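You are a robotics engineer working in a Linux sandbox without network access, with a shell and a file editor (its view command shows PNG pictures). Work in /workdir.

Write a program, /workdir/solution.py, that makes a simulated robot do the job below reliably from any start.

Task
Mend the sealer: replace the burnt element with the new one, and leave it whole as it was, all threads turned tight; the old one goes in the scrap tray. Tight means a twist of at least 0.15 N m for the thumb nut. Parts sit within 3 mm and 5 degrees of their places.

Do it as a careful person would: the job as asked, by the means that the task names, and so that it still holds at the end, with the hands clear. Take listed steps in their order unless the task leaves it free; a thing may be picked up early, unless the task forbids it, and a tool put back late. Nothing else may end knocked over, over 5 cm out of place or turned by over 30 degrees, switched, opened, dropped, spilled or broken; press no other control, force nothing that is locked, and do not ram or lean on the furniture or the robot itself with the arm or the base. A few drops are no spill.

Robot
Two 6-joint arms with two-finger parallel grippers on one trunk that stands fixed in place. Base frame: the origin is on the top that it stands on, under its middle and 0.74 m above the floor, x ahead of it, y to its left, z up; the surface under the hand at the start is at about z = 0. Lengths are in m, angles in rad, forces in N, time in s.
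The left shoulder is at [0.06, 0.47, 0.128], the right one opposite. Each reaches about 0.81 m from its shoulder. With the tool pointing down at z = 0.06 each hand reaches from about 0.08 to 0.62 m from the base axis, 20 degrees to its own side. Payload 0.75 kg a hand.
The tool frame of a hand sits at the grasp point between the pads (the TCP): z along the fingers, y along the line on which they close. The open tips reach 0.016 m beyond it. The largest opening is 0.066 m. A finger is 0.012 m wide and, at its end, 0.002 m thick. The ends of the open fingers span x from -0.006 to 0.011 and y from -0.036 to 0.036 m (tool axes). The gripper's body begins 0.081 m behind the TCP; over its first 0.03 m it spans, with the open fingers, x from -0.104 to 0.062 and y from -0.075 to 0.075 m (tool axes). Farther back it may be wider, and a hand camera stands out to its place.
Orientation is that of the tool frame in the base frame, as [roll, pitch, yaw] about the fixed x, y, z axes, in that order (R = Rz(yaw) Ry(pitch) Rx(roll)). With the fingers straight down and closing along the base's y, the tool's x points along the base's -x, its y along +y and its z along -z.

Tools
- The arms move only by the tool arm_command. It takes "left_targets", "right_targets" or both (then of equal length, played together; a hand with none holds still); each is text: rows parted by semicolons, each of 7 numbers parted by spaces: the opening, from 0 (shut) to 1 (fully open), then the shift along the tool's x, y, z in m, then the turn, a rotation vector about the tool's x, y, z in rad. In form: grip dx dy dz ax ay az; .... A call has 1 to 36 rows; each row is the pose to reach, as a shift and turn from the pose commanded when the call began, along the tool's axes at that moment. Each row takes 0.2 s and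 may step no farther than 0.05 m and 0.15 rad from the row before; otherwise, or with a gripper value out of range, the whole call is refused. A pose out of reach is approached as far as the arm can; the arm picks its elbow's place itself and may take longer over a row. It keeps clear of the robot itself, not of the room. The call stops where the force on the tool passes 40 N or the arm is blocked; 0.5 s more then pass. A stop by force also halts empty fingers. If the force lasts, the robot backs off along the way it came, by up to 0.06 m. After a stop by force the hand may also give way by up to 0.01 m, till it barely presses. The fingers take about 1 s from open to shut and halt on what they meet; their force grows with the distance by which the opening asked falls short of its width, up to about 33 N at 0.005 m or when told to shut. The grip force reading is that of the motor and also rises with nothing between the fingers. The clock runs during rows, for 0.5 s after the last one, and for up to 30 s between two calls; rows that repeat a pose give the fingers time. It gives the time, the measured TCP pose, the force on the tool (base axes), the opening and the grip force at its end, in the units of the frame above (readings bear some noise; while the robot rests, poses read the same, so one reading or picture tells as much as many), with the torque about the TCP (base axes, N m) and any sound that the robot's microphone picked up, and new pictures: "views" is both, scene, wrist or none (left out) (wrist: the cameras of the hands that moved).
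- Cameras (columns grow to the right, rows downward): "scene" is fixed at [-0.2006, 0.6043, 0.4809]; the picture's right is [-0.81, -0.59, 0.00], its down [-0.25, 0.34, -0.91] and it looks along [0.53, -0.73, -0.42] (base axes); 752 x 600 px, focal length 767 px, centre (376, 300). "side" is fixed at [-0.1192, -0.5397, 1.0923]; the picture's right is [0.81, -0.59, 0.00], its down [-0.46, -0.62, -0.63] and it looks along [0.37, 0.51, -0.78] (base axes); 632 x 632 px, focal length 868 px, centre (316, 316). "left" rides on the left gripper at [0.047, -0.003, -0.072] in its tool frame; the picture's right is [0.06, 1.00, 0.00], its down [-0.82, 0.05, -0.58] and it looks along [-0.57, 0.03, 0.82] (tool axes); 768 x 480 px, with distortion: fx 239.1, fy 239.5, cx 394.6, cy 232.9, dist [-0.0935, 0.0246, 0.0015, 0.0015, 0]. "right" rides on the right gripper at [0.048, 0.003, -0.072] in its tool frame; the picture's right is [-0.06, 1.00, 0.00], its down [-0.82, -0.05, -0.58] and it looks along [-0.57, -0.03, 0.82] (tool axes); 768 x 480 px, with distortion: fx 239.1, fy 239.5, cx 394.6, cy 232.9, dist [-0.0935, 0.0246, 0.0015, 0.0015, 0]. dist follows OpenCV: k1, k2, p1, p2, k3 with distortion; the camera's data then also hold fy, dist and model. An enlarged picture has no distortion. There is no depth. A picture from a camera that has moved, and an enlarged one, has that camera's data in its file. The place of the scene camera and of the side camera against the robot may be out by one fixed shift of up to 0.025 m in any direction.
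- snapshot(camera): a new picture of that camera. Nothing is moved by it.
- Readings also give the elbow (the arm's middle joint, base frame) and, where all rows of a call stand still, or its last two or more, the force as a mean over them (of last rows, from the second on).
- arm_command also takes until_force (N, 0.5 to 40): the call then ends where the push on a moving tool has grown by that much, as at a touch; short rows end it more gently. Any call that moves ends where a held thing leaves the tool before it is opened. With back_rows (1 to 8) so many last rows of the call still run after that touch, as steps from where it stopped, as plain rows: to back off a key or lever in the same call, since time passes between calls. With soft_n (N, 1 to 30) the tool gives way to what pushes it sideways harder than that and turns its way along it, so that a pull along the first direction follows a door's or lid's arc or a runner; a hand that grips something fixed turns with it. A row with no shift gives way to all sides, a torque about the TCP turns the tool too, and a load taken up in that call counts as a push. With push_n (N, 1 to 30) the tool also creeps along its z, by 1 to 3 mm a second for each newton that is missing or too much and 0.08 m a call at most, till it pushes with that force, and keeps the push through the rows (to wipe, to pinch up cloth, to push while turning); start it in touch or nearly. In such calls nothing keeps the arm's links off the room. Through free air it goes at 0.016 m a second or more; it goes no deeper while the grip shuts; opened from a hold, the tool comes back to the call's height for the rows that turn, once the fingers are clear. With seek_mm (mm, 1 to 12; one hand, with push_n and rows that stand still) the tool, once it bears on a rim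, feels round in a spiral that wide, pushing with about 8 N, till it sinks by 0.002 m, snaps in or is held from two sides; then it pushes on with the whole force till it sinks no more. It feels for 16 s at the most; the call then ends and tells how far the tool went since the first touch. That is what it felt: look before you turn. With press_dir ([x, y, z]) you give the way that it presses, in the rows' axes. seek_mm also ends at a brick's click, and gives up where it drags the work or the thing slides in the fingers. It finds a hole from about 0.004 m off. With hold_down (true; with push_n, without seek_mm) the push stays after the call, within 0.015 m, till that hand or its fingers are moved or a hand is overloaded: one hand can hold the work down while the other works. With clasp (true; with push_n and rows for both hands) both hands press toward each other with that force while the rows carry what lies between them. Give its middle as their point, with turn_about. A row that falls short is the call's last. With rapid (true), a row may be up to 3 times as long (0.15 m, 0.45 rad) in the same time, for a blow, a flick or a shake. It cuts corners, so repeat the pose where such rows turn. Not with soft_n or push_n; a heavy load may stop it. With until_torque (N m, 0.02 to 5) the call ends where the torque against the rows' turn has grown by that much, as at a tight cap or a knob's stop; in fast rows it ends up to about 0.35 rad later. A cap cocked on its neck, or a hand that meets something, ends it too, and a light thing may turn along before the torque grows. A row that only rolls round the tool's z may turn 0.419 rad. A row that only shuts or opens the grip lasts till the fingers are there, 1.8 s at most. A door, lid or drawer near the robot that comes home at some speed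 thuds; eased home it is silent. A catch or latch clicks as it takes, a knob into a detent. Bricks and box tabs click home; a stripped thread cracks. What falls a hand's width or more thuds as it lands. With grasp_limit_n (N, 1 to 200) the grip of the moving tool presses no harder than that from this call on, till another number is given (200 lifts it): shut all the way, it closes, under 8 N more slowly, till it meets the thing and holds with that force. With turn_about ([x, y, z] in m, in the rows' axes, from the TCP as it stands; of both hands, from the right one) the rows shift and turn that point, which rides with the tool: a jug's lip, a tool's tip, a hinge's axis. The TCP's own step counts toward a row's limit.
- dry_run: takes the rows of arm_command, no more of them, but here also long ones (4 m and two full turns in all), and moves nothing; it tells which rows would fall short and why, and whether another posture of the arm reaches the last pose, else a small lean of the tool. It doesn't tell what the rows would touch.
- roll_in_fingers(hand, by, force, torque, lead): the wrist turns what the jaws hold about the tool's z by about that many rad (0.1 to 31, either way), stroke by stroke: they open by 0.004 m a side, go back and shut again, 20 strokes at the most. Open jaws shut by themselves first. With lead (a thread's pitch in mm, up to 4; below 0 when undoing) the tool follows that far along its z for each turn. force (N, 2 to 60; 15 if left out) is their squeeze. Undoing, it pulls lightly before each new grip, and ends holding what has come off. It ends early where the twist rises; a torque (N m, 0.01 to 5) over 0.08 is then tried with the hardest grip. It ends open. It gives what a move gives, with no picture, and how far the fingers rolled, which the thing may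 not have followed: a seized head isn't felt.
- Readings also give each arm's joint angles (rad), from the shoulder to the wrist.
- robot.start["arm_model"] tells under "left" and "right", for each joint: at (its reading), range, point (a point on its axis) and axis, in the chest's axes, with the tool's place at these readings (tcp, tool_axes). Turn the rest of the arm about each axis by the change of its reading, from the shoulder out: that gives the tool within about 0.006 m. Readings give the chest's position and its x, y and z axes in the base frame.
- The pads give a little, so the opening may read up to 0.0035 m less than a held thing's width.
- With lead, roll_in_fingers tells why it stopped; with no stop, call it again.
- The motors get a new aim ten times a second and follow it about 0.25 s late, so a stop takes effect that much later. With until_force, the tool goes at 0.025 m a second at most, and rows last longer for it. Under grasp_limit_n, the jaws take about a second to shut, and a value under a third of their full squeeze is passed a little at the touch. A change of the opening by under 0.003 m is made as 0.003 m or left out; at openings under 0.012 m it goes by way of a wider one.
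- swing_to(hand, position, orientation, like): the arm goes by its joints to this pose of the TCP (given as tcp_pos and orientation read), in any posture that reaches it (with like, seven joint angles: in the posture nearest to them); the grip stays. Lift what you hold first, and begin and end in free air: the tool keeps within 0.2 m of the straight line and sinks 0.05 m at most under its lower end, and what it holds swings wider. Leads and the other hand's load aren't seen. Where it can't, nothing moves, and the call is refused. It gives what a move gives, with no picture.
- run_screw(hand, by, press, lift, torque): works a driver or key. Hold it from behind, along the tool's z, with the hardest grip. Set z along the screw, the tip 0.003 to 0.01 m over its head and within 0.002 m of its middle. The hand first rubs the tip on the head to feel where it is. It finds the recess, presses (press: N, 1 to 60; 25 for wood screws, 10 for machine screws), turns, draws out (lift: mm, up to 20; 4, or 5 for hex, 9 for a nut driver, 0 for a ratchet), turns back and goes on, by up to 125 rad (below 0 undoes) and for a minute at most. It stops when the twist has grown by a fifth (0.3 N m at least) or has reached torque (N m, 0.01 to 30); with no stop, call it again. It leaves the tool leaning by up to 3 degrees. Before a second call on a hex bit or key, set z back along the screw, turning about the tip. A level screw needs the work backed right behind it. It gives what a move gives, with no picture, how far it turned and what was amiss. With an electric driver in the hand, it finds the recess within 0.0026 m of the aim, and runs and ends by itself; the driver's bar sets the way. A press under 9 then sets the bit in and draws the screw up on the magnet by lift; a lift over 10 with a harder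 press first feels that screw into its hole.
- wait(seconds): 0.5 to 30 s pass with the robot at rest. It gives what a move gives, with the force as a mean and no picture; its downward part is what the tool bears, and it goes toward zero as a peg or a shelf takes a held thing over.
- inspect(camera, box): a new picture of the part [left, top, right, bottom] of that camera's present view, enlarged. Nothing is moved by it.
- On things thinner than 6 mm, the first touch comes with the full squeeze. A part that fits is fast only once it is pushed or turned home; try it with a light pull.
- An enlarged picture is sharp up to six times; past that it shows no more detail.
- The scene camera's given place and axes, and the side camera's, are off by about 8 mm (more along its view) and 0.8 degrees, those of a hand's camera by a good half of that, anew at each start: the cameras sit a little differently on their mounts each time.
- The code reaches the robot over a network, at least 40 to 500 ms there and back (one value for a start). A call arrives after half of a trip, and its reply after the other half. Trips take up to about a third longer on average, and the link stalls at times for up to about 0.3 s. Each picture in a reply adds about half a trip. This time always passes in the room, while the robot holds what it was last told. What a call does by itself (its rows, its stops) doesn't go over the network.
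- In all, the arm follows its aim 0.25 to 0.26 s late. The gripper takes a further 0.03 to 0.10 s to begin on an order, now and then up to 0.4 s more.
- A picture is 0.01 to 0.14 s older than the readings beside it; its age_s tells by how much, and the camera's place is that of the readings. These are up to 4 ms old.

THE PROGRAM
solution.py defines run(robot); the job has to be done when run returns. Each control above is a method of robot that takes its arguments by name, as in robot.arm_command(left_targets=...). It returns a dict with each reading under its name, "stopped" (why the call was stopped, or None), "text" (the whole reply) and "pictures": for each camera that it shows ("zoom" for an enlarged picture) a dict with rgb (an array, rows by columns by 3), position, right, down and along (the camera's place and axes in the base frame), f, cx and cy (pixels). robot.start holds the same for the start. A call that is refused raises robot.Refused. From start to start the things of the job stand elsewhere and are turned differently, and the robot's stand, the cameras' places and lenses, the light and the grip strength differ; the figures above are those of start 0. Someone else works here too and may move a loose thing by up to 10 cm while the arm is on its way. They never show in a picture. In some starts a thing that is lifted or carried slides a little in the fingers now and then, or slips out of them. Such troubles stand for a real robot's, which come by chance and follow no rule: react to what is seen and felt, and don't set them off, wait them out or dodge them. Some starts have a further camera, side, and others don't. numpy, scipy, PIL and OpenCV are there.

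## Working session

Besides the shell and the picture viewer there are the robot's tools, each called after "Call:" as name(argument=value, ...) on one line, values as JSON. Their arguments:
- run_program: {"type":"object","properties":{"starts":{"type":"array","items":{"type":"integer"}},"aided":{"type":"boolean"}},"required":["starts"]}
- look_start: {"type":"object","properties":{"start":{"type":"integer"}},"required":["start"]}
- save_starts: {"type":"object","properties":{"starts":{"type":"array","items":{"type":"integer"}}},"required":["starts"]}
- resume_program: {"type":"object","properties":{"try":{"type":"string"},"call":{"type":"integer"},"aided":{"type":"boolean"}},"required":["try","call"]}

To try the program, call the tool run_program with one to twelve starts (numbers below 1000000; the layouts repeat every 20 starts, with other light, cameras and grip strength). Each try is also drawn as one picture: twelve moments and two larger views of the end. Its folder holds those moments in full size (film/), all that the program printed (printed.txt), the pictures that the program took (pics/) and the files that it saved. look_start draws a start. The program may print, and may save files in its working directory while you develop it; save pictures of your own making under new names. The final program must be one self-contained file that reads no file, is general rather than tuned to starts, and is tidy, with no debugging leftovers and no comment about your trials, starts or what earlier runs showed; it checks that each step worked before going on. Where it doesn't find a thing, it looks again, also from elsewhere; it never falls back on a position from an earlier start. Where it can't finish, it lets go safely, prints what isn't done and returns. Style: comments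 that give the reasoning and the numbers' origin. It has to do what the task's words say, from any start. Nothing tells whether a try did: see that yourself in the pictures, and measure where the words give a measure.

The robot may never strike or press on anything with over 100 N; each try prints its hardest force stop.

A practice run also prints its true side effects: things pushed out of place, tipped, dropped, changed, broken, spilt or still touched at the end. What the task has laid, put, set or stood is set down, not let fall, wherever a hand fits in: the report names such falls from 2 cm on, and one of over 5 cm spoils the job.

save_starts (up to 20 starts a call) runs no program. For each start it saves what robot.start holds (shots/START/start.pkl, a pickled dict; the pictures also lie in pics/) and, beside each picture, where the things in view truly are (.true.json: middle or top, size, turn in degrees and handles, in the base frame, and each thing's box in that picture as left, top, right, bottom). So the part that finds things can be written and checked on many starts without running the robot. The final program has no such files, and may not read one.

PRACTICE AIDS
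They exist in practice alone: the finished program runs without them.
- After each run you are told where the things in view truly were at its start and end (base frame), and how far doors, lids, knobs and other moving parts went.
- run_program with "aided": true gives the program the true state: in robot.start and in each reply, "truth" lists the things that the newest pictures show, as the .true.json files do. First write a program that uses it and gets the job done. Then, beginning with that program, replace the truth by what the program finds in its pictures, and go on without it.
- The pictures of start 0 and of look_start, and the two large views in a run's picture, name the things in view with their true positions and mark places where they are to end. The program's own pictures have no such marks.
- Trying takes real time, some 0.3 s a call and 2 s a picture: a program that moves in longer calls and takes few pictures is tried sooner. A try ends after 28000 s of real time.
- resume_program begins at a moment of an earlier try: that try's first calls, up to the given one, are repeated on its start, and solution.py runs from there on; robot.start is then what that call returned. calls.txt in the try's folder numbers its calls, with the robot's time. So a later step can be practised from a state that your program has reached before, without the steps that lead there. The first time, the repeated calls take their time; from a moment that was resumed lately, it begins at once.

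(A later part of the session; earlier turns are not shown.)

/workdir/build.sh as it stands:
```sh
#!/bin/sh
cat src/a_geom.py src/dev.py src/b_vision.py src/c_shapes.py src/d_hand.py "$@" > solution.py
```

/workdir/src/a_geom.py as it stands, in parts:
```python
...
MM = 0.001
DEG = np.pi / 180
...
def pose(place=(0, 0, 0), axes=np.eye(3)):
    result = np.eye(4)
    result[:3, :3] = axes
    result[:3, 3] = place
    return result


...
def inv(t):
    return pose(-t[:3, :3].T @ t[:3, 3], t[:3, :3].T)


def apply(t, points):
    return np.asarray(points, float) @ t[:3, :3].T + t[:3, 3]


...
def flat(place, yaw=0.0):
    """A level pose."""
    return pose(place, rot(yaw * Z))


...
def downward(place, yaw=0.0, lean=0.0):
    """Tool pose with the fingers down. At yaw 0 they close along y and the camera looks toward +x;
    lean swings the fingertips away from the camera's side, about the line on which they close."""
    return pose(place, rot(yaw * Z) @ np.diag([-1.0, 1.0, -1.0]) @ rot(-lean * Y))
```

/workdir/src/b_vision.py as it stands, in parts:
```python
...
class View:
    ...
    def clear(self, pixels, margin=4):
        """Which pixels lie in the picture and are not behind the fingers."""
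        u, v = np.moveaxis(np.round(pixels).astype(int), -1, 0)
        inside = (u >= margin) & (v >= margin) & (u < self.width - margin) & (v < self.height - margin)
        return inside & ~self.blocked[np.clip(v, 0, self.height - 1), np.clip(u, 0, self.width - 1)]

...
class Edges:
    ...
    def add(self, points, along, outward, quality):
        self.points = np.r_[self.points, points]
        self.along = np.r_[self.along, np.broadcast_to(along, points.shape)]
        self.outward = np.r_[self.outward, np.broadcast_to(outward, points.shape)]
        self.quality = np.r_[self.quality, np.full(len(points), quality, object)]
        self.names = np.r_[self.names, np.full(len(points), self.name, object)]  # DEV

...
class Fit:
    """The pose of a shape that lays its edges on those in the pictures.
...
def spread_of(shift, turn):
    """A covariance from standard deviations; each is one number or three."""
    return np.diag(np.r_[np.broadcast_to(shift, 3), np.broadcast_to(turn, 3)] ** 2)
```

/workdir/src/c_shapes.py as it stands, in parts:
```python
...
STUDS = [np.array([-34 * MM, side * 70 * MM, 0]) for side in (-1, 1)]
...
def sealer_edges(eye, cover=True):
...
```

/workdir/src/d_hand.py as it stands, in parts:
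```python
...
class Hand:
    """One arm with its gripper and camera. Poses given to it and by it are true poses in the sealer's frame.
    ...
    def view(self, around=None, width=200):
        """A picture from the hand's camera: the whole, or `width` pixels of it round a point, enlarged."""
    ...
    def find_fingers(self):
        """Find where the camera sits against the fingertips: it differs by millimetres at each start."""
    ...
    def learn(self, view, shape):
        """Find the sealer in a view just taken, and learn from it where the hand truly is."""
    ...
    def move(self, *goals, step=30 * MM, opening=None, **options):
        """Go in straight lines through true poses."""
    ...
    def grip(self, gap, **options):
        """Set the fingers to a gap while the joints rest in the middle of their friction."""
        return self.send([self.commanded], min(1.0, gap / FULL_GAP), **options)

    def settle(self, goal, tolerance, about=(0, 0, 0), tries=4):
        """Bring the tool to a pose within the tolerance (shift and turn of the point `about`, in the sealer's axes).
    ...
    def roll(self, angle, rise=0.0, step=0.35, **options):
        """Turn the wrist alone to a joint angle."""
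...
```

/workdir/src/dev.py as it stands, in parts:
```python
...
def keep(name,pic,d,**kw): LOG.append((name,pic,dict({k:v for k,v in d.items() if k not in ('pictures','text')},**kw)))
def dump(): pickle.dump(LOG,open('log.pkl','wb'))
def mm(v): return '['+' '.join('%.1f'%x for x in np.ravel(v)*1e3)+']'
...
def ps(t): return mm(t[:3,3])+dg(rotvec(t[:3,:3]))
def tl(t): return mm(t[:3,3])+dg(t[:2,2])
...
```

```bash
cd /workdir; cat src/dev.py x1.py mont.py; cut -c1-200 runs/007_start3/printed.txt | head -150
```

```text
import pickle
np.set_printoptions(precision=4,suppress=True,linewidth=170)
LOG=[]
def keep(name,pic,d,**kw): LOG.append((name,pic,dict({k:v for k,v in d.items() if k not in ('pictures','text')},**kw)))
def dump(): pickle.dump(LOG,open('log.pkl','wb'))
def mm(v): return '['+' '.join('%.1f'%x for x in np.ravel(v)*1e3)+']'
def dg(v): return '['+' '.join('%.1f'%x for x in np.degrees(np.ravel(v)))+']'
def ps(t): return mm(t[:3,3])+dg(rotvec(t[:3,:3]))
def tl(t): return mm(t[:3,3])+dg(t[:2,2])
def overlay(fit,view,im=None,scale=1):
    if im is None: im=cv2.resize(view.rgb[:,:,::-1].astype(np.uint8),None,fx=scale,fy=scale,interpolation=cv2.INTER_CUBIC)
    sightings,error,limit,seen=fit.dev; k=0
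    for s in sightings:
        n=len(s[1])
        if s[0] is view and id(view) in seen:
            edges,ins,st=seen[id(view)]; inl=np.zeros(len(ins),bool); inl[np.where(st)[0]]=(abs(error)<limit)[k:k+n]
            for p,o,i in zip(view.pixels(apply(fit.pose,edges.points)),ins,inl):
                if o: cv2.circle(im,tuple(((p+.5)*scale*8-4).astype(int)),8,(0,255,0) if i else (0,0,255),-1,cv2.LINE_AA,3)
        k+=n
    return im
def residuals(fit):
    sightings,error,limit,seen=fit.dev; names=np.concatenate([seen[id(s[0])][0].names[seen[id(s[0])][2]] for s in sightings])
    return ' '.join('%s %.1f'%(k,np.median(error[names==k])) for k in sorted(set(names)))
def look(h,name,cover=True):
    v=h.view(); h.learn(v,lambda e:sealer_edges(e,cover)); print(name,h.note,tl(h.tool),'gap',h.gap); keep(name,v.picture,{},camera=v.camera,tool=h.tool,gap=h.gap,q=h.q); return v
def zoom(h,name,at,w=140):
    v=h.view(at,w); keep(name,v.picture,{},camera=v.camera,tool=h.tool,gap=h.gap,q=h.q); return v
def see_nut(h,top):
    v=zoom(h,'nut',top)
    fits=[Fit([v],nut_edges,flat(top,a*DEG),spread_of([1*MM,1*MM,2*MM],[.01,.01,.2]),5) for a in (0,10,20)]
    f=max(fits,key=lambda f:f.share); print('   nut',ps(f.pose),'%.2f'%f.share,'in tool',mm(apply(inv(h.tool),f.pose[:3,3])),residuals(f)); return f.pose[:3,3]
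def run(robot):
    th={t['name']:t for t in robot.start['truth']}
    c=np.array(th['element cover']['centre']); S=pose([c[0]+.019,c[1],0])
    R=Hand(robot,'right',S); L=Hand(robot,'left',S)
    L.move(downward([-.1,.32,.25]))
    R.move(downward([-.15,0,.18])); R.find_fingers()
    R.move(downward([-.03,0,.16])); look(R,'first')
    tol=[.8*MM,.8*MM,2*MM,1.5*DEG,1.5*DEG,5*DEG]
    try:
      for stud in STUDS:
        top=stud+.079*Z
        R.move(downward(top+.05*Z,-90*DEG),opening=.55); look(R,'above')
        R.move(downward(top+.024*Z,-90*DEG)); look(R,'above')
        R.settle(downward(top+.024*Z,-90*DEG),tol); top=see_nut(R,top)
        R.move(downward(top+.008*Z,-90*DEG),step=4*MM)
        for k in range(12):
            R.settle(downward(top+.008*Z,-90*DEG),tol); look(R,'at')
            R.grip(0); q6=R.q[5]
            for a in (.05,.1,.2):
                if k==0: R.roll(q6-a); print('    twist',R.twist,R.q[5]-q6,-a)
            R.roll(-2.9,1*MM); look(R,'rolled'); top=see_nut(R,top)
            if k>2:
                z=R.place[2]; C=R.commanded; R.send([raised(C,h*MM) for h in (4,8,12,14,14)]); print('pull',mm(R.place[2]-z),R.force); top2=see_nut(R,top+(R.place[2]-z)*Z)
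                if top2[2]-top[2]>3*MM: break
                R.send([C,C])
            R.grip(.031); R.roll(q6)
        R.move(raised(R.tool,.04),step=5*MM); look(R,'lifted'); see_nut(R,apply(R.tool,[0,0,.008]))
        R.move(downward([-.03,stud[1],.13])); look(R,'lifted'); zoom(R,'stud',stud+.065*Z)
        spot=np.array([-.09,stud[1]*2.1,0])
        R.move(downward(spot+.13*Z),downward(spot+.045*Z)); look(R,'low')
        R.move(downward(spot+.024*Z),step=4*MM); look(R,'set'); R.grip(.045); R.move(downward(spot+.13*Z))
    finally: dump()
import sys,pickle,cv2,numpy as np,glob
def mont(ims,out,cols=3,w=660):
    ims=[cv2.resize(i,(w,int(w*i.shape[0]/i.shape[1])),interpolation=cv2.INTER_AREA) for i in ims]
    h=max(i.shape[0] for i in ims)
    ims=[np.vstack([i,np.zeros((h-i.shape[0],w,3),np.uint8)]) for i in ims]
    while len(ims)%cols: ims.append(np.zeros_like(ims[0]))
    cv2.imwrite(out,np.vstack([np.hstack(ims[i:i+cols]) for i in range(0,len(ims),cols)]))
if __name__=='__main__':
    run=sorted(glob.glob('runs/*'))[-1] if sys.argv[1]=='-' else sys.argv[1]
    L=pickle.load(open(run+'/log.pkl','rb'))
    sel=sys.argv[3:] 
    ims=[]
    for i,(n,p,d) in enumerate(L):
        if p is None or sel and n not in sel and str(i) not in sel: continue
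        im=p['rgb'][:,:,::-1].copy(); cv2.putText(im,'%d %s'%(i,n),(5,25),0,0.8,(0,255,255),2); ims.append(im)
    mont(ims,'my/m.png',int(sys.argv[2]),min(768,1600//int(sys.argv[2])))
fingers right [-3.1 3.2 -5.3][0.1 -0.1 -0.5] 0.99
first share 0.97 n 228 reach 30 moved [2.2 -5.5 -2.3] [-29.0 -8.6 158.0][0.3 -1.8] gap 0.066
above share 0.99 n 169 reach 19 moved [0.1 0.1 0.4] [-33.5 -69.5 128.8][0.1 0.2] gap 0.036
above share 0.99 n 157 reach 6 moved [0.5 -0.3 0.2] [-34.5 -71.1 104.6][0.1 0.1] gap 0.036
  settle 1.8 [0.0 4.4 0.0 0.0 -6.6 0.0] miss [4.0 -1.5 -0.8 -1.1 3.9 6.4] -> 1.7
  settle 1.7 [0.0 0.0 0.0 -6.4 -2.6 3.1] miss [0.4 -1.3 1.5 -1.7 -3.0 -0.4] -> 0.7
   nut [-33.9 -69.4 79.6][-0.1 -0.3 0.0] 0.92 in tool [0.4 -0.5 24.2] bore 0.2 top0 -0.0 top1 0.0
  settle 3.9 [0.0 14.9 0.0 3.5 6.5 -8.0] miss [2.3 -13.2 -2.9 -7.2 -1.4 7.9] -> 3.8
  settle 3.8 [0.0 15.1 0.0 2.2 5.6 0.0] miss [-0.6 -13.5 -2.8 -3.5 -0.5 2.0] -> 3.8
  settle 3.8 [0.0 15.3 0.0 4.8 4.5 -5.8] miss [-1.8 -12.0 -4.7 -1.3 2.2 -1.4] -> 3.9
  settle 3.9 [0.0 15.2 0.0 5.1 4.7 -4.4] miss [-1.1 -12.5 -4.2 -2.6 0.4 9.3] -> 4.0
at share 0.99 n 153 reach 6 moved [0.1 -0.2 0.1] [-32.2 -68.5 93.9][-0.2 -0.0] gap 0.0364
    twist 0.11 -0.032634572345437096 -0.05
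    twist 0.07 -0.08224790224634315 -0.1
    twist 0.05 -0.18554727066809162 -0.2
rolled share 0.53 n 82 reach 15 moved [-0.1 -0.6 -0.1] [-33.5 -69.1 90.7][-0.9 -0.7] gap 0.0249
   nut [-34.4 -69.9 80.4][-0.2 -0.4 13.7] 1.00 in tool [-1.0 -0.0 10.2] bore 0.2 top0 -0.1 top1 -0.0
  settle 3.3 [0.0 -10.6 0.0 -8.6 -3.2 -5.4] miss [-0.2 2.1 -1.1 -3.8 0.7 -3.6] -> 1.3
  settle 1.3 [0.0 0.0 0.0 4.3 0.0 4.5] miss [0.6 -0.6 -1.1 4.1 -2.0 3.5] -> 1.9
  settle 1.9 [0.0 0.0 0.0 -5.5 4.5 -4.2] miss [0.3 -0.7 1.3 0.0 3.7 -0.1] -> 1.6
  settle 1.6 [0.0 0.0 0.0 0.0 -5.6 0.0] miss [0.0 0.7 -1.9 5.4 0.5 -1.3] -> 1.8
at share 0.99 n 144 reach 15 moved [0.1 0.4 -0.2] [-34.8 -68.5 88.8][-1.0 -0.7] gap 0.0309
rolled share 0.52 n 79 reach 15 moved [-0.4 -0.4 0.2] [-33.6 -69.1 89.2][-0.7 -0.8] gap 0.0249
   nut [-34.4 -69.9 81.3][-0.1 -0.4 -2.8] 1.00 in tool [-1.0 0.0 7.9] bore 0.2 top0 -0.0 top1 -0.0
  settle 2.0 [0.0 0.0 0.0 -4.7 5.8 0.0] miss [1.5 -1.5 1.9 -3.0 -2.3 1.8] -> 0.8
at share 0.98 n 142 reach 15 moved [0.2 0.4 -0.2] [-34.1 -69.5 89.5][-0.7 -1.1] gap 0.0309
rolled share 0.55 n 85 reach 15 moved [-0.1 -0.4 0.2] [-34.2 -69.7 90.2][-0.7 -1.1] gap 0.0248
   nut [-34.4 -70.1 82.0][-0.1 -0.3 10.2] 1.00 in tool [-0.2 0.1 8.1] bore 0.3 top0 -0.0 top1 -0.1
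  settle 1.2 [0.0 0.0 0.0 0.0 0.0 3.1] miss [-0.4 0.8 -1.5 0.9 1.1 1.2] -> 1.2
  settle 1.2 [0.0 0.0 0.0 0.0 0.0 -2.1] miss [0.4 -0.1 -0.3 -0.0 0.3 4.4] -> 1.3
  settle 1.3 [0.0 0.0 0.0 0.0 0.0 -4.1] miss [0.2 0.5 -1.0 0.0 0.7 -0.6] -> 1.4
  settle 1.4 [0.0 0.0 0.0 -2.3 0.0 0.0] miss [-0.1 0.3 -0.7 2.3 0.5 0.9] -> 1.4
at share 0.97 n 144 reach 15 moved [0.2 0.6 -0.2] [-34.4 -69.0 91.5][-0.9 -1.2] gap 0.0308
rolled share 0.59 n 92 reach 15 moved [0.0 -0.4 0.1] [-34.1 -69.4 92.1][-0.7 -1.3] gap 0.0246
   nut [-34.4 -69.9 83.1][0.0 -0.5 -8.8] 1.00 in tool [-0.4 0.1 9.0] bore 0.2 top0 -0.1 top1 -0.1
pull [2.6] [ -5.2  -5.  -22.5]
   nut [-35.3 -71.9 83.3][-0.0 -0.6 7.9] 1.00 in tool [1.3 0.1 11.4] bore 0.1 top0 -0.1 top1 -0.0
  settle 2.1 [0.0 -13.5 29.5 2.5 -39.5 0.0] miss [0.2 -3.6 0.2 6.2 0.1 -1.1] -> 1.7
  settle 1.7 [0.0 3.4 0.0 -6.5 0.0 0.0] miss [0.1 11.0 0.3 1.7 -1.0 -1.2] -> 2.3
  settle 2.3 [0.0 -11.0 0.0 0.0 0.0 0.0] miss [-0.4 -0.9 -0.4 0.9 4.7 0.5] -> 1.0
  settle 1.0 [0.0 0.0 0.0 0.0 -3.6 0.0] miss [-0.0 0.3 -0.6 5.1 -3.9 -2.3] -> 2.0
at share 0.97 n 144 reach 15 moved [1.1 1.0 -0.2] [-33.9 -67.4 91.4][-0.2 0.7] gap 0.0311
rolled share 0.57 n 89 reach 15 moved [-0.1 0.4 -0.0] [-33.1 -69.2 91.6][-0.1 0.3] gap 0.0232
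   nut [-34.4 -70.4 83.4][-0.2 -0.5 34.2] 1.00 in tool [-1.8 0.0 8.2] bore 0.2 top0 -0.1 top1 0.1
pull [3.2] [ -4.7  -9.5 -21.6]
   nut [-35.6 -72.0 83.7][0.1 -0.8 5.8] 0.99 in tool [-1.1 0.1 11.1] bore 0.3 top0 -0.1 top1 -0.1
  settle 3.8 [0.0 3.8 0.0 0.0 14.0 -7.6] miss [0.7 8.4 -0.3 1.9 -2.7 -2.6] -> 1.9
  settle 1.9 [0.0 -8.2 0.0 -3.3 3.0 5.2] miss [0.1 1.9 0.5 3.2 2.7 -4.8] -> 1.4
  settle 1.4 [0.0 0.0 0.0 -3.4 -3.9 4.6] miss [-1.6 0.4 -1.7 -0.6 5.3 -0.5] -> 1.3
  settle 1.3 [0.0 0.0 0.0 4.0 -2.6 -3.0] miss [0.4 -0.8 -0.2 4.5 2.5 -3.1] -> 1.4
at share 0.90 n 132 reach 15 moved [1.3 0.4 -0.1] [-34.1 -69.8 91.2][-1.0 -0.2] gap 0.0311
rolled share 0.51 n 80 reach 15 moved [0.0 0.7 -0.1] [-33.2 -69.4 91.6][-0.8 -0.1] gap 0.0231
   nut [-34.5 -70.7 83.3][0.1 -0.6 6.5] 1.00 in tool [-1.7 0.1 8.3] bore 0.2 top0 -0.1 top1 -0.1
pull [1.5] [ -3.   -3.9 -15.8]
   nut [-35.5 -72.3 83.6][0.2 -0.7 6.8] 1.00 in tool [-1.3 0.1 9.5] bore 0.2 top0 -0.2 top1 -0.0
  settle 3.4 [0.0 0.0 0.0 0.0 12.8 -6.0] miss [-0.8 -0.4 -0.6 2.0 2.7 -4.3] -> 1.1
  settle 1.1 [0.0 0.0 0.0 0.0 0.0 3.2] miss [-0.2 0.7 -2.1 -0.6 2.0 3.9] -> 1.3
  settle 1.3 [0.0 0.0 0.0 2.1 0.0 -4.6] miss [-0.1 -0.6 0.1 -0.9 -1.3 6.0] -> 1.2
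  settle 1.2 [0.0 0.0 0.0 0.0 0.0 -5.0] miss [1.2 -1.3 1.4 -1.8 -1.1 3.9] -> 1.1
at share 0.90 n 129 reach 15 moved [1.2 0.3 0.1] [-33.1 -70.5 92.8][-1.3 -0.5] gap 0.0311
rolled share 0.53 n 85 reach 15 moved [0.1 1.0 -0.1] [-32.9 -69.1 93.4][-1.3 -0.4] gap 0.0231
   nut [-34.6 -70.7 83.6][0.1 -0.5 5.8] 0.99 in tool [-2.1 0.1 9.8] bore 0.2 top0 -0.0 top1 -0.1
pull [2.5] [ -4.8  -7.2 -21.8]
   nut [-36.3 -73.3 83.9][0.3 -0.7 6.1] 1.00 in tool [-1.4 0.1 12.0] bore 0.1 top0 -0.1 top1 -0.1
  settle 3.1 [11.2 -13.1 25.2 -19.8 -28.0 28.4] miss [2.0 1.6 -2.4 -6.4 -6.9 6.1] -> 2.6
  settle 2.6 [0.0 0.0 0.0 2.2 10.3 0.0] miss [0.8 -0.2 1.5 -1.5 -0.8 -1.5] -> 0.5
at share 0.90 n 125 reach 15 moved [1.9 -0.1 -0.1] [-32.9 -71.0 91.3][0.3 -0.3] gap 0.0311
rolled share 0.53 n 82 reach 15 moved [0.3 1.6 -0.9] [-32.8 -69.7 91.2][0.1 -0.2] gap 0.0231
   nut [-34.5 -71.6 83.1][0.2 -0.7 6.5] 1.00 in tool [-2.6 0.2 8.1] bore 0.2 top0 -0.1 top1 -0.1
pull [3.0] [ -2.7  -7.3 -22.7]
   nut [-36.0 -74.3 83.2][0.3 -0.9 6.7] 1.00 in tool [-1.7 0.2 11.0] bore 0.2 top0 -0.1 top1 -0.2
  settle 1.9 [0.0 3.7 0.0 0.0 5.6 -14.7] miss [0.6 1.4 -2.1 3.4 0.5 -3.1] -> 1.1
  settle 1.1 [0.0 0.0 0.0 -2.6 2.5 0.0] miss [-0.6 -0.6 0.9 3.8 -4.5 -0.1] -> 1.2
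  settle 1.2 [0.0 0.0 0.0 -2.5 3.2 0.0] miss [0.5 0.5 -0.4 0.2 0.2 -1.5] -> 0.8
at share 0.87 n 124 reach 15 moved [1.5 0.4 0.6] [-33.1 -71.0 92.0][-0.6 -0.7] gap 0.0311
rolled share 0.49 n 77 reach 15 moved [0.0 0.0 0.0] [-33.4 -72.0 92.5][-0.7 -1.1] gap 0.0231
   nut [-35.0 -73.9 83.8][0.3 -0.9 6.5] 0.99 in tool [-2.3 0.2 8.8] bore 0.2 top0 -0.2 top1 -0.1
pull [3.8] [ -3.3  -6.8 -22.2]
   nut [-36.1 -76.8 84.3][0.4 -0.8 7.0] 0.99 in tool [-1.4 0.2 12.0] bore 0.2 top0 -0.2 top1 -0.2
  settle 3.1 [0.0 -14.9 31.3 8.0 -39.3 -4.0] miss [-1.8 2.8 -7.0 3.8 3.4 -8.7] -> 2.0
  settle 2.0 [0.0 0.0 0.0 0.0 7.6 0.0] miss [-1.2 -1.2 1.6 3.0 1.0 -4.3] -> 1.1
  settle 1.1 [0.0 0.0 0.0 0.0 -3.2 2.8] miss [0.4 0.6 -1.3 -1.8 6.4 -2.5] -> 1.4
  settle 1.4 [0.0 0.0 0.0 0.0 -4.5 4.0] miss [0.7 0.3 0.4 -3.0 -5.3 5.8] -> 1.4
at share 0.83 n 118 reach 15 moved [1.7 1.2 -0.0] [-32.4 -72.2 92.5][-0.5 0.6] gap 0.0311
rolled share 0.41 n 65 reach 15 moved [0.0 0.0 0.0] [-32.4 -72.9 92.7][-0.6 0.6] gap 0.0231
   nut [-34.9 -75.1 84.1][0.5 -0.8 3.1] 0.99 in tool [-3.3 0.1 8.6] bore 0.3 top0 -0.2 top1 -0.2
pull [2.2] [ -3.5  -5.2 -22.5]
   nut [-36.6 -77.9 84.3][0.6 -1.0 4.1] 0.99 in tool [-2.8 0.1 10.6] bore 0.2 top0 -0.2 top1 -0.2
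  settle 3.7 [11.3 4.2 0.0 -19.1 11.6 7.8] miss [6.1 -0.6 1.7 -4.2 -2.0 2.5] -> 2.0
  settle 2.0 [0.0 0.0 0.0 -8.0 0.0 11.2] miss [0.7 0.7 -0.6 5.7 3.2 -4.5] -> 1.9
  settle 1.9 [0.0 0.0 0.0 -7.0 -3.2 5.7] miss [-0.7 -0.5 1.1 0.5 -0.9 -5.7] -> 0.7
at share 0.80 n 110 reach 15 moved [1.6 0.8 -0.3] [-33.3 -74.4 91.6][0.4 -0.6] gap 0.0311
rolled share 0.40 n 62 reach 15 moved [0.0 0.0 0.0] [-34.0 -75.0 91.7][0.4 -0.6] gap 0.0231
   nut [-35.4 -76.8 84.2][0.7 -0.8 5.9] 1.00 in tool [-2.3 0.2 7.5] bore 0.1 top0 -0.1 top1 -0.2
pull [4.3] [ -4.6  -8.3 -21.8]
   nut [-35.9 -78.8 84.5][0.6 -0.7 5.9] 0.99 in tool [-1.5 0.2 11.6] bore 0.1 top0 -0.2 top1 -0.1
  settle 3.7 [0.0 0.0 0.0 9.7 11.3 -12.2] miss [-2.6 -1.1 0.6 4.9 0.1 -3.1] -> 0.9
at share 0.79 n 112 reach 15 moved [0.9 1.0 -0.2] [-34.5 -76.0 93.4][-0.6 -0.5] gap 0.0311
rolled share 0.37 n 57 reach 15 moved [0.0 0.0 0.0] [-34.3 -76.3 94.1][-0.5 -0.7] gap 0.0231
   nut [-35.4 -77.6 83.9][0.7 -0.8 5.1] 1.00 in tool [-1.6 0.2 10.2] bore 0.3 top0 -0.3 top1 0.0
pull [2.8] [ -4.   -4.4 -22.1]
   nut [-37.3 -81.1 84.0][0.7 -1.1 5.7] 1.00 in tool [-0.7 0.2 13.0] bore 0.2 top0 -0.3 top1 -0.1
lifted share 0.82 n 135 reach 14 moved [1.2 -0.2 0.1] [-32.5 -78.4 137.9][-0.2 -0.9] gap 0.0311
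   nut [-33.4 -78.4 129.3][-0.0 -0.0 24.6] 0.03 in tool [0.2 -0.9 8.6] top0 -0.1 top1 0.1
lifted share 0.64 n 142 reach 14 moved [1.1 1.9 0.5] [-27.8 -68.4 129.5][0.1 0.4] gap 0.0311
low share 0.55 n 16 reach 27 moved [0.0 0.0 0.0] [-90.8 -150.7 44.8][-0.1 -0.0] gap 0.0311
set share 0.66 n 19 reach 30 moved [0.0 0.0 0.0] [-89.5 -147.8 22.4][-0.1 -0.1] gap 0.0311
above share 0.62 n 203 reach 23 moved [8.1 4.8 9.7] [-25.0 72.7 136.1][0.9 0.8] gap 0.0361
above share 0.56 n 159 reach 6 moved [1.5 -0.2 0.3] [-30.2 68.6 102.5][0.1 0.0] gap 0.0359
  settle 5.0 [0.0 0.0 0.0 19.6 0.0 -9.4] miss [-3.9 -0.4 -0.5 -8.3 0.3 8.6] -> 4.7
  settle 4.7 [7.4 0.0 0.0 0.0 0.0 -5.9] miss [-0.7 -0.2 -1.1 -1.6 -0.3 1.9] -> 1.3
  settle 1.3 [0.0 0.0 0.0 3.1 3.4 -3.4] miss [-0.2 -0.0 0.1 0.5 -1.7 -0.3] -> 0.7
   nut [-33.8 69.7 81.8][0.1 0.1 23.4] 0.24 in tool [-0.7 0.2 21.4] top0 0.4 top1 0.6
  settle 4.2 [0.0 6.6 0.0 -14.4 3.6 5.9] miss [4.6 -4.7 2.2 5.1 -1.9 -4.4] -> 4.3
  settle 4.3 [-6.7 3.4 0.0 0.0 0.0 0.0] miss [6.0 -4.3 2.2 1.7 -2.7 -1.1] -> 4.2
  settle 4.2 [0.0 0.0 0.0 -16.5 0.0 9.7] miss [3.6 1.0 -3.5 4.5 7.0 -3.6] -> 3.8
  settle 3.7 [-11.7 4.2 0.0 15.5 -3.4 -4.4] miss [4.0 -2.8 -1.7 2.1 9.2 2.5] -> 3.5
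at share 0.60 n 165 reach 6 moved [0.4 -0.0 0.2] [-36.2 69.5 91.9][-0.4 -0.2] gap 0.0353
    twist 0.1 -0.03729035774024725 -0.05
    twist 0.01 -0.09161043913443923 -0.1
    twist 0.14 -0.17828309570481737 -0.2
STOP stopped in row 13 (right hand): the arm was blocked (hand on something outside); the commanded pose is now the measured one
rolled share 0.07 n 9 reach 15 moved [0.0 0.0 0.0] [-21.6 58.4 90.7][0.3 -1.8] gap 0.0221
   nut [-32.6 71.1 80.3][-0.2 -0.1 29.2] 0.16 in tool [-16.3 5.1 10.0] bore -0.6 top0 -0.4 top1 -0.3
  settle 13.0 [15.8 5.0 0.0 0.0 -34.9 3.8] miss [-3.0 0.8 3.2 6.3 -14.5 9.5] -> 2.7
  settle 2.7 [0.0 0.0 0.0 0.0 10.1 -9.1] miss [-1.1 0.4 -0.5 1.0 -2.6 -4.0] -> 1.3
  settle 1.3 [0.0 0.0 0.0 2.9 3.2 2.6] miss [-4.7 -0.6 -0.8 5.3 4.8 2.2] -> 1.9
  settle 1.9 [0.0 0.0 0.0 6.4 -3.3 -5.4] miss [-1.9 -0.3 1.6 0.2 -2.8 4.9] -> 1.5
at share 0.58 n 143 reach 15 moved [-5.2 -3.8 -2.1] [-36.8 66.9 85.1][-2.0 -0.7] gap 0.0314
rolled share 0.60 n 82 reach 17 moved [-3.2 6.7 -0.5] [-35.0 70.8 85.7][-1.9 -0.5] gap 0.023
   nut [-31.6 71.6 79.9][0.0 0.3 43.4] 0.24 in tool [3.0 2.1 5.7] bore -2.0 top0 -2.2 top1 -0.2
  settle 11.5 [0.0 0.0 0.0 -46.4 -3.0 -16.3] miss [4.7 0.6 3.9 14.6 3.6 -3.1] -> 7.1
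  settle 7.1 [0.0 -5.5 0.0 -26.4 -7.5 11.2] miss [5.7 4.1 2.3 12.8 2.4 4.2] -> 7.1
  settle 7.1 [-10.8 -5.3 0.0 0.0 -4.9 -8.5] miss [7.0 3.1 1.5 10.3 -1.7 0.4] -> 7.0
  settle 7.0 [-11.0 -3.9 0.0 0.0 0.0 -5.5] miss [7.5 3.5 -0.5 8.7 1.8 -3.9] -> 6.9
at share 0.62 n 161 reach 15 moved [1.4 -3.7 -4.7] [-35.3 69.7 81.6][-0.9 -1.6] gap 0.0305
rolled share 0.57 n 79 reach 15 moved [-1.5 3.4 0.8] [-32.9 72.1 85.3][-0.4 -0.5] gap 0.0231
   nut [-31.1 73.2 82.4][-0.3 0.2 0.0] 0.16 in tool [2.0 0.6 2.9] bore 4.4 top1 -0.1
  settle 2.8 [0.0 0.0 0.0 -2.1 -10.9 10.0] miss [-0.6 -0.7 3.1 8.8 -0.8 -0.3] -> 2.0
  settle 2.0 [0.0 0.0 0.0 -7.1 -3.1 0.0] miss [1.9 -1.1 2.2 2.5 -0.1 0.9] -> 2.0
  settle 2.0 [0.0 0.0 0.0 -7.2 -2.6 2.6] miss [2.4 -1.3 2.1 -0.6 3.7 1.5] -> 2.2
  settle 2.2 [0.0 0.0 0.0 -5.5 -6.3 2.9] miss [1.5 0.9 -1.1 3.1 4.3 1.1] -> 2.0
at share 0.65 n 167 reach 14 moved [0.3 -1.8 -0.6] [-32.4 71.4 88.6][0.3 -0.7] gap 0.0308
rolled share 0.56 n 79 reach 15 moved [-2.9 -0.2 -0.2] [-31.3 73.2 88.6][0.9 0.2] gap 0.0231
   nut [-30.4 73.3 81.6][-0.1 0.1 9.7] 0.21 in tool [0.6 0.6 7.0] bore 0.7 top1 -0.5
pull [3.4] [ -7.4  -9.6 -18. ]
   nut [-28.8 74.3 87.1][0.0 0.1 17.0] 0.16 in tool [8.0 3.7 4.8] bore 0.9 top0 0.1 top1 -0.3
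lifted share 0.10 n 17 reach 6 moved [0.0 0.0 0.0] [-33.2 63.9 116.9][-0.7 -3.6] gap 0.0234
   nut [-30.9 67.6 116.5][-1.0 0.4 16.0] 0.36 in tool [4.4 -0.5 0.2] bore 1.4 top0 -0.5 top1 1.0
STOP stopped in row 6 (right hand): the held thing left the tool; the commanded pose is now the measured one
```

```bash
cd /workdir; python3 - <<'E'
import pickle
L=pickle.load(open('runs/007_start3/log.pkl','rb'))
print([(i,n) for i,(n,p,d) in enumerate(L)][:60])
E
ls runs/007_start3; python3 mont.py - 3 3 4 5 6 12 15 16 17 19 20 21 23
```

```text
[(0, 'first'), (1, 'above'), (2, 'above'), (3, 'nut'), (4, 'at'), (5, 'rolled'), (6, 'nut'), (7, 'at'), (8, 'rolled'), (9, 'nut'), (10, 'at'), (11, 'rolled'), (12, 'nut'), (13, 'at'), (14, 'rolled'), (15, 'nut'), (16, 'nut'), (17, 'at'), (18, 'rolled'), (19, 'nut'), (20, 'nut'), (21, 'at'), (22, 'rolled'), (23, 'nut'), (24, 'nut'), (25, 'at'), (26, 'rolled'), (27, 'nut'), (28, 'nut'), (29, 'at'), (30, 'rolled'), (31, 'nut'), (32, 'nut'), (33, 'at'), (34, 'rolled'), (35, 'nut'), (36, 'nut'), (37, 'at'), (38, 'rolled'), (39, 'nut'), (40, 'nut'), (41, 'at'), (42, 'rolled'), (43, 'nut'), (44, 'nut'), (45, 'at'), (46, 'rolled'), (47, 'nut'), (48, 'nut'), (49, 'lifted'), (50, 'nut'), (51, 'lifted'), (52, 'stud'), (53, 'low'), (54, 'set'), (55, 'above'), (56, 'above'), (57, 'nut'), (58, 'at'), (59, 'rolled')]
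calls.txt
film
film.png
log.pkl
pics
printed.txt
solution.py
```

View /workdir/my/m.png

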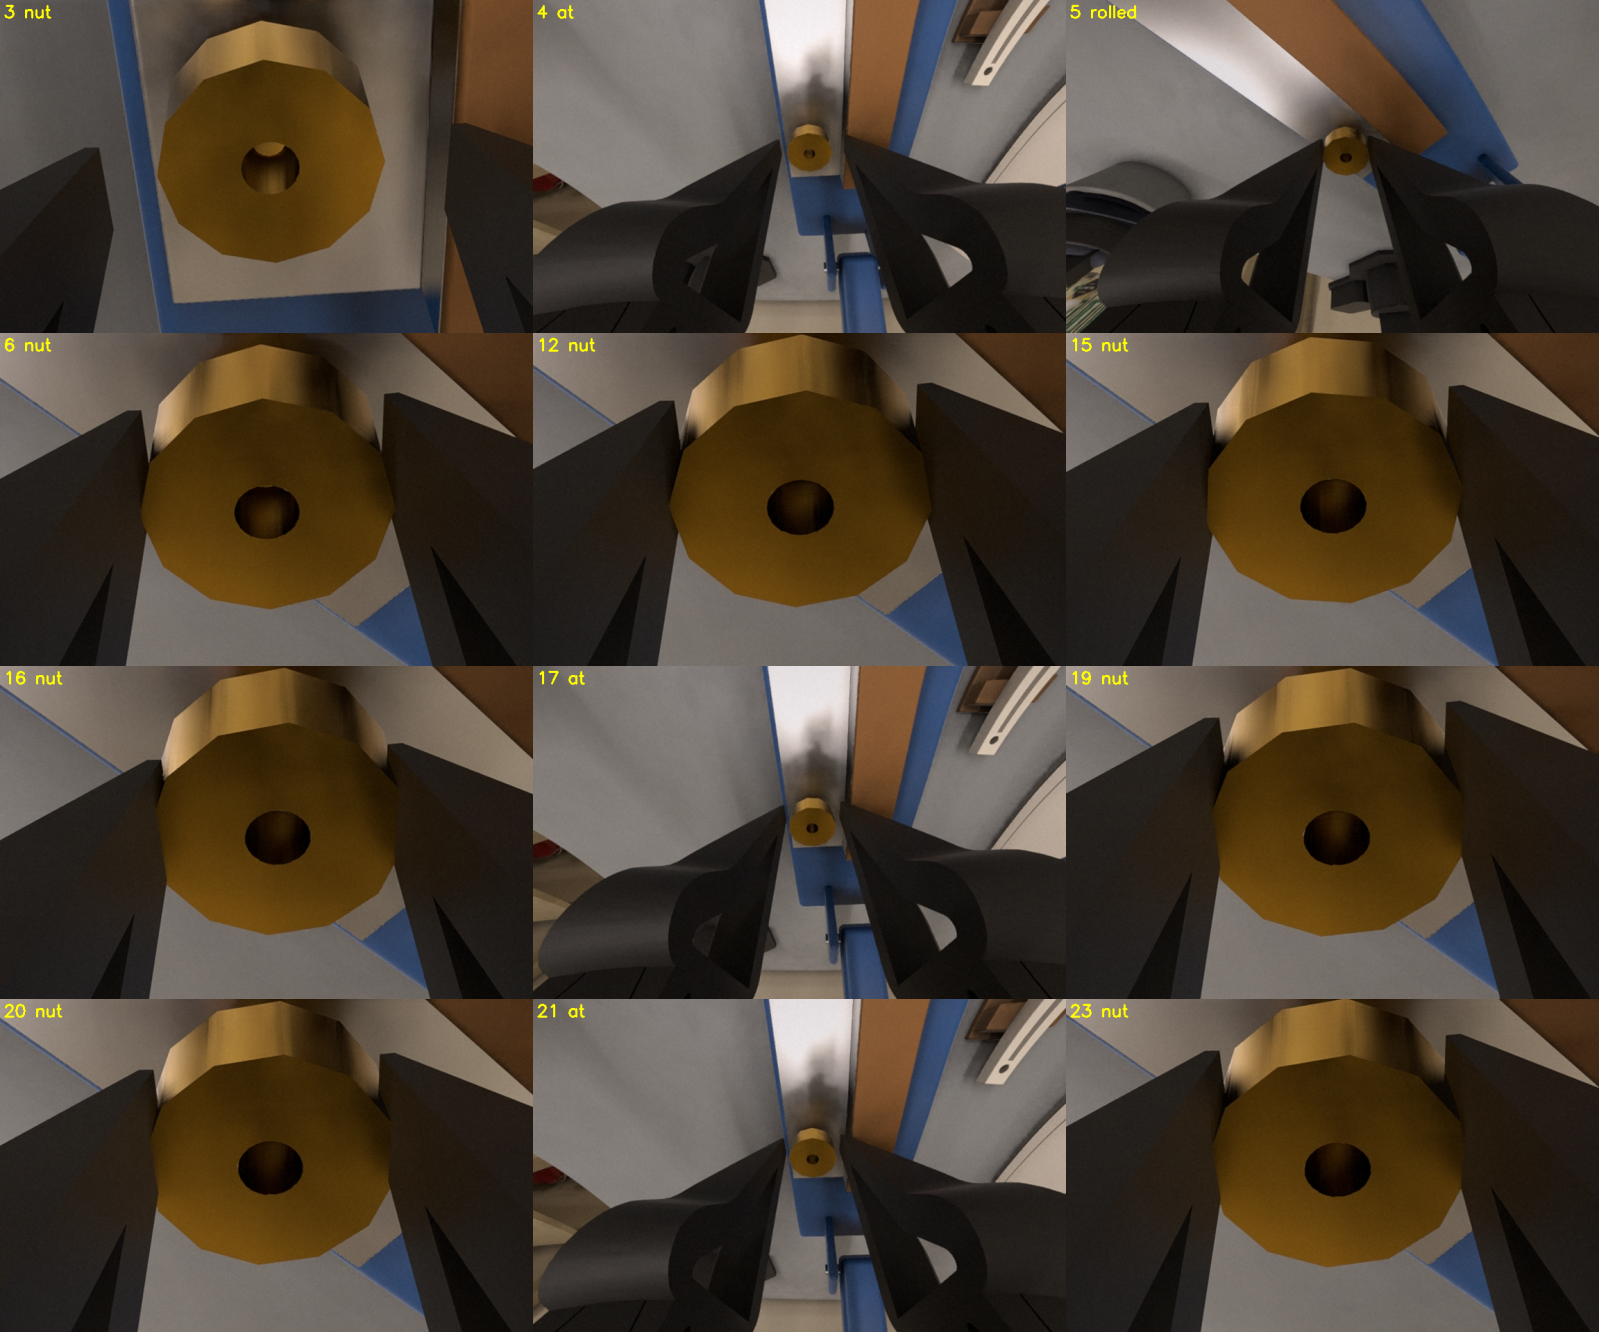

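```bash
cd /workdir; cut -c1-150 runs/007_start3/calls.txt | sed -n '1,75p'; tail -30 runs/007_start3/printed.txt | cut -c1-250
```

```text
1 2.2 s arm_command
2 4.7 s arm_command
3 4.8 s inspect
4 6.8 s arm_command
5 6.9 s snapshot
6 10.6 s arm_command
7 10.7 s snapshot
8 12.1 s arm_command
9 12.2 s snapshot
10 13.9 s arm_command
11 15.6 s arm_command
12 15.7 s inspect
13 18.1 s arm_command
14 19.7 s arm_command
15 21.3 s arm_command
16 23.0 s arm_command
17 24.6 s arm_command
18 24.7 s snapshot
19 25.9 s arm_command
20 26.9 s arm_command
21 27.9 s arm_command
22 28.9 s arm_command
23 33.1 s arm_command
24 33.2 s snapshot
25 33.5 s inspect
26 35.0 s arm_command
27 39.0 s arm_command
28 40.7 s arm_command
29 42.5 s arm_command
30 44.2 s arm_command
31 45.8 s arm_command
32 46.0 s snapshot
33 47.1 s arm_command
34 51.2 s arm_command
35 51.3 s snapshot
36 51.5 s inspect
37 52.7 s arm_command
38 56.7 s arm_command
39 58.4 s arm_command
40 58.5 s snapshot
41 59.6 s arm_command
42 63.7 s arm_command
43 63.8 s snapshot
44 64.0 s inspect
45 65.2 s arm_command
46 69.2 s arm_command
47 70.9 s arm_command
48 72.5 s arm_command
49 74.1 s arm_command
50 75.8 s arm_command
51 75.9 s snapshot
52 77.1 s arm_command
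53 81.1 s arm_command
54 81.2 s snapshot
55 81.5 s inspect
56 83.2 s arm_command
57 83.4 s inspect
58 84.5 s arm_command
59 85.6 s arm_command
60 89.7 s arm_command
61 91.3 s arm_command
62 93.0 s arm_command
63 94.6 s arm_command
64 96.2 s arm_command
65 96.4 s snapshot
66 97.5 s arm_command
67 101.6 s arm_command
68 101.7 s snapshot
69 101.9 s inspect
70 103.7 s arm_command
71 103.8 s inspect
72 105.0 s arm_command
73 106.0 s arm_command
74 110.1 s arm_command
75 111.7 s arm_command
   nut [-32.6 71.1 80.3][-0.2 -0.1 29.2] 0.16 in tool [-16.3 5.1 10.0] bore -0.6 top0 -0.4 top1 -0.3
  settle 13.0 [15.8 5.0 0.0 0.0 -34.9 3.8] miss [-3.0 0.8 3.2 6.3 -14.5 9.5] -> 2.7
  settle 2.7 [0.0 0.0 0.0 0.0 10.1 -9.1] miss [-1.1 0.4 -0.5 1.0 -2.6 -4.0] -> 1.3
  settle 1.3 [0.0 0.0 0.0 2.9 3.2 2.6] miss [-4.7 -0.6 -0.8 5.3 4.8 2.2] -> 1.9
  settle 1.9 [0.0 0.0 0.0 6.4 -3.3 -5.4] miss [-1.9 -0.3 1.6 0.2 -2.8 4.9] -> 1.5
at share 0.58 n 143 reach 15 moved [-5.2 -3.8 -2.1] [-36.8 66.9 85.1][-2.0 -0.7] gap 0.0314
rolled share 0.60 n 82 reach 17 moved [-3.2 6.7 -0.5] [-35.0 70.8 85.7][-1.9 -0.5] gap 0.023
   nut [-31.6 71.6 79.9][0.0 0.3 43.4] 0.24 in tool [3.0 2.1 5.7] bore -2.0 top0 -2.2 top1 -0.2
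  settle 11.5 [0.0 0.0 0.0 -46.4 -3.0 -16.3] miss [4.7 0.6 3.9 14.6 3.6 -3.1] -> 7.1
  settle 7.1 [0.0 -5.5 0.0 -26.4 -7.5 11.2] miss [5.7 4.1 2.3 12.8 2.4 4.2] -> 7.1
  settle 7.1 [-10.8 -5.3 0.0 0.0 -4.9 -8.5] miss [7.0 3.1 1.5 10.3 -1.7 0.4] -> 7.0
  settle 7.0 [-11.0 -3.9 0.0 0.0 0.0 -5.5] miss [7.5 3.5 -0.5 8.7 1.8 -3.9] -> 6.9
at share 0.62 n 161 reach 15 moved [1.4 -3.7 -4.7] [-35.3 69.7 81.6][-0.9 -1.6] gap 0.0305
rolled share 0.57 n 79 reach 15 moved [-1.5 3.4 0.8] [-32.9 72.1 85.3][-0.4 -0.5] gap 0.0231
   nut [-31.1 73.2 82.4][-0.3 0.2 0.0] 0.16 in tool [2.0 0.6 2.9] bore 4.4 top1 -0.1
  settle 2.8 [0.0 0.0 0.0 -2.1 -10.9 10.0] miss [-0.6 -0.7 3.1 8.8 -0.8 -0.3] -> 2.0
  settle 2.0 [0.0 0.0 0.0 -7.1 -3.1 0.0] miss [1.9 -1.1 2.2 2.5 -0.1 0.9] -> 2.0
  settle 2.0 [0.0 0.0 0.0 -7.2 -2.6 2.6] miss [2.4 -1.3 2.1 -0.6 3.7 1.5] -> 2.2
  settle 2.2 [0.0 0.0 0.0 -5.5 -6.3 2.9] miss [1.5 0.9 -1.1 3.1 4.3 1.1] -> 2.0
at share 0.65 n 167 reach 14 moved [0.3 -1.8 -0.6] [-32.4 71.4 88.6][0.3 -0.7] gap 0.0308
rolled share 0.56 n 79 reach 15 moved [-2.9 -0.2 -0.2] [-31.3 73.2 88.6][0.9 0.2] gap 0.0231
   nut [-30.4 73.3 81.6][-0.1 0.1 9.7] 0.21 in tool [0.6 0.6 7.0] bore 0.7 top1 -0.5
pull [3.4] [ -7.4  -9.6 -18. ]
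   nut [-28.8 74.3 87.1][0.0 0.1 17.0] 0.16 in tool [8.0 3.7 4.8] bore 0.9 top0 0.1 top1 -0.3
lifted share 0.10 n 17 reach 6 moved [0.0 0.0 0.0] [-33.2 63.9 116.9][-0.7 -3.6] gap 0.0234
   nut [-30.9 67.6 116.5][-1.0 0.4 16.0] 0.36 in tool [4.4 -0.5 0.2] bore 1.4 top0 -0.5 top1 1.0
STOP stopped in row 6 (right hand): the held thing left the tool; the commanded pose is now the measured one
lifted share 0.65 n 213 reach 10 moved [1.3 1.8 0.2] [-33.1 70.7 133.5][0.1 -0.3] gap 0.0
low share 0.67 n 12 reach 23 moved [0.0 0.0 0.0] [-87.7 145.5 40.4][0.5 -0.2] gap 0.0
set share 0.91 n 10 reach 30 moved [0.0 0.0 0.0] [-88.4 146.5 18.9][0.2 -0.3] gap 0.0
```

```bash
cd /workdir; cat >> src/dev.py <<'E'
class Counted:
    def __init__(s,r,n=0): s.r,s.n,s.start,s.Refused,s.truth=r,n,r.start,r.Refused,{t['name']:t for t in r.start.get('truth',[])}
    def __getattr__(s,k):
        f=getattr(s.r,k)
        def g(**kw):
            s.n+=1; d=f(**kw)
            s.truth.update({t['name']:t for t in d.get('truth',[]) or []}); s.last=d
            return d
        return g
def plain(o):
    if isinstance(o,Counted): return ('@robot',)
    if isinstance(o,(Fit,View)): return None
    if isinstance(o,dict): return {k:plain(v) for k,v in o.items()}
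    if type(o) is list: return [plain(v) for v in o]
    if type(o).__module__==Counted.__module__ and hasattr(o,'__dict__') and not callable(o):
        if id(o) in SEEN: return ('@ref',id(o))
        SEEN.add(id(o)); return ('@obj',type(o).__name__,id(o),plain(o.__dict__))
    return o
def revive(o,robot,refs):
    if type(o) is tuple and o and type(o[0]) is str:
        if o[0]=='@robot': return robot
        if o[0]=='@ref': return refs[o[1]]
        if o[0]=='@obj':
            c=globals()[o[1]]; x=refs[o[2]]=c.__new__(c); x.__dict__.update(revive(o[3],robot,refs)); return x
    if isinstance(o,dict): return {k:revive(v,robot,refs) for k,v in o.items()}
    if type(o) is list: return [revive(v,robot,refs) for v in o]
    return o
SEEN=set()
def save(name,robot,things):
    SEEN.clear(); st=dict(robot.start); 
    pickle.dump((robot.n,st,plain(things)),open('ck_%s.pkl'%name,'wb')); print('CHECKPOINT',name,'call',robot.n)
def load(path,robot):
    n,st,things=pickle.load(open(path,'rb')); r=Counted(robot,n); r.start=st
    return r,revive(things,r,{})
E
cat > x0.py <<'E'
def look(h,name,cover=True,quiet=False):
    v=h.view(); h.learn(v,lambda e:sealer_edges(e,cover))
    if not quiet: print(name,h.note,tl(h.tool),'gap',h.gap)
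    keep(name,v.picture,{},camera=v.camera,tool=h.tool,gap=h.gap,q=h.q,truth=dict(h.robot.truth)); return v
def zoom(h,name,at,w=140):
    v=h.view(at,w); keep(name,v.picture,{},camera=v.camera,tool=h.tool,gap=h.gap,q=h.q,truth=dict(h.robot.truth)); return v
def see_nut(h,top):
    v=zoom(h,'nut',top)
    fits=[Fit([v],nut_edges,flat(top,a*DEG),spread_of([1*MM,1*MM,2*MM],[.01,.01,.2]),5) for a in (0,10,20)]
    f=max(fits,key=lambda f:f.share); print('   nut',ps(f.pose),'%.2f'%f.share,'in tool',mm(apply(inv(h.tool),f.pose[:3,3])),'gap',h.gap,[(k[-6:],mm(t['centre']),t.get('turn_deg',t.get('turn'))) for k,t in h.robot.truth.items() if 'nut' in k]); return f.pose[:3,3]
def nudged(h,s=1*MM,t=.005): h.doubt[12:18,12:18]+=spread_of([s,s,0],[0,0,t])
tol=[.8*MM,.8*MM,2*MM,1.5*DEG,1.5*DEG,20*DEG]
E
cat > x2.py <<'E'
def run(robot):
    robot=Counted(robot); print(robot.truth)
    c=np.array(robot.truth['element cover']['centre']); S=pose([c[0]+.019,c[1],0])
    R=Hand(robot,'right',S); L=Hand(robot,'left',S)
    L.move(downward([-.1,.32,.25]))
    R.move(downward([-.15,0,.18])); R.find_fingers()
    R.move(downward([-.03,0,.16])); look(R,'first')
    try:
        stud=STUDS[0]; top=stud+.079*Z
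        R.move(downward(top+.05*Z,-90*DEG),opening=31/66); look(R,'above')
        R.move(downward(top+.024*Z,-90*DEG)); look(R,'above')
        R.settle(downward(top+.024*Z,-90*DEG),tol); top=see_nut(R,top)
        R.move(downward(top+.008*Z,-90*DEG),step=4*MM)
        for k in range(6):
            R.settle(downward(top+.008*Z,-90*DEG),tol); look(R,'at')
            R.grip(0); q6=R.q[5]; print('gripped',R.gap,R.reply['right_grip_force'])
            save('g%d'%k,robot,[R,L,top])
            R.roll(-2.9); print('rolled',tl(R.tool),R.force); top=see_nut(R,top)
            R.grip(.031); R.roll(q6); top=see_nut(R,top)
    finally: dump()
E
sh build.sh x0.py x2.py
```

```text
(no output)
```

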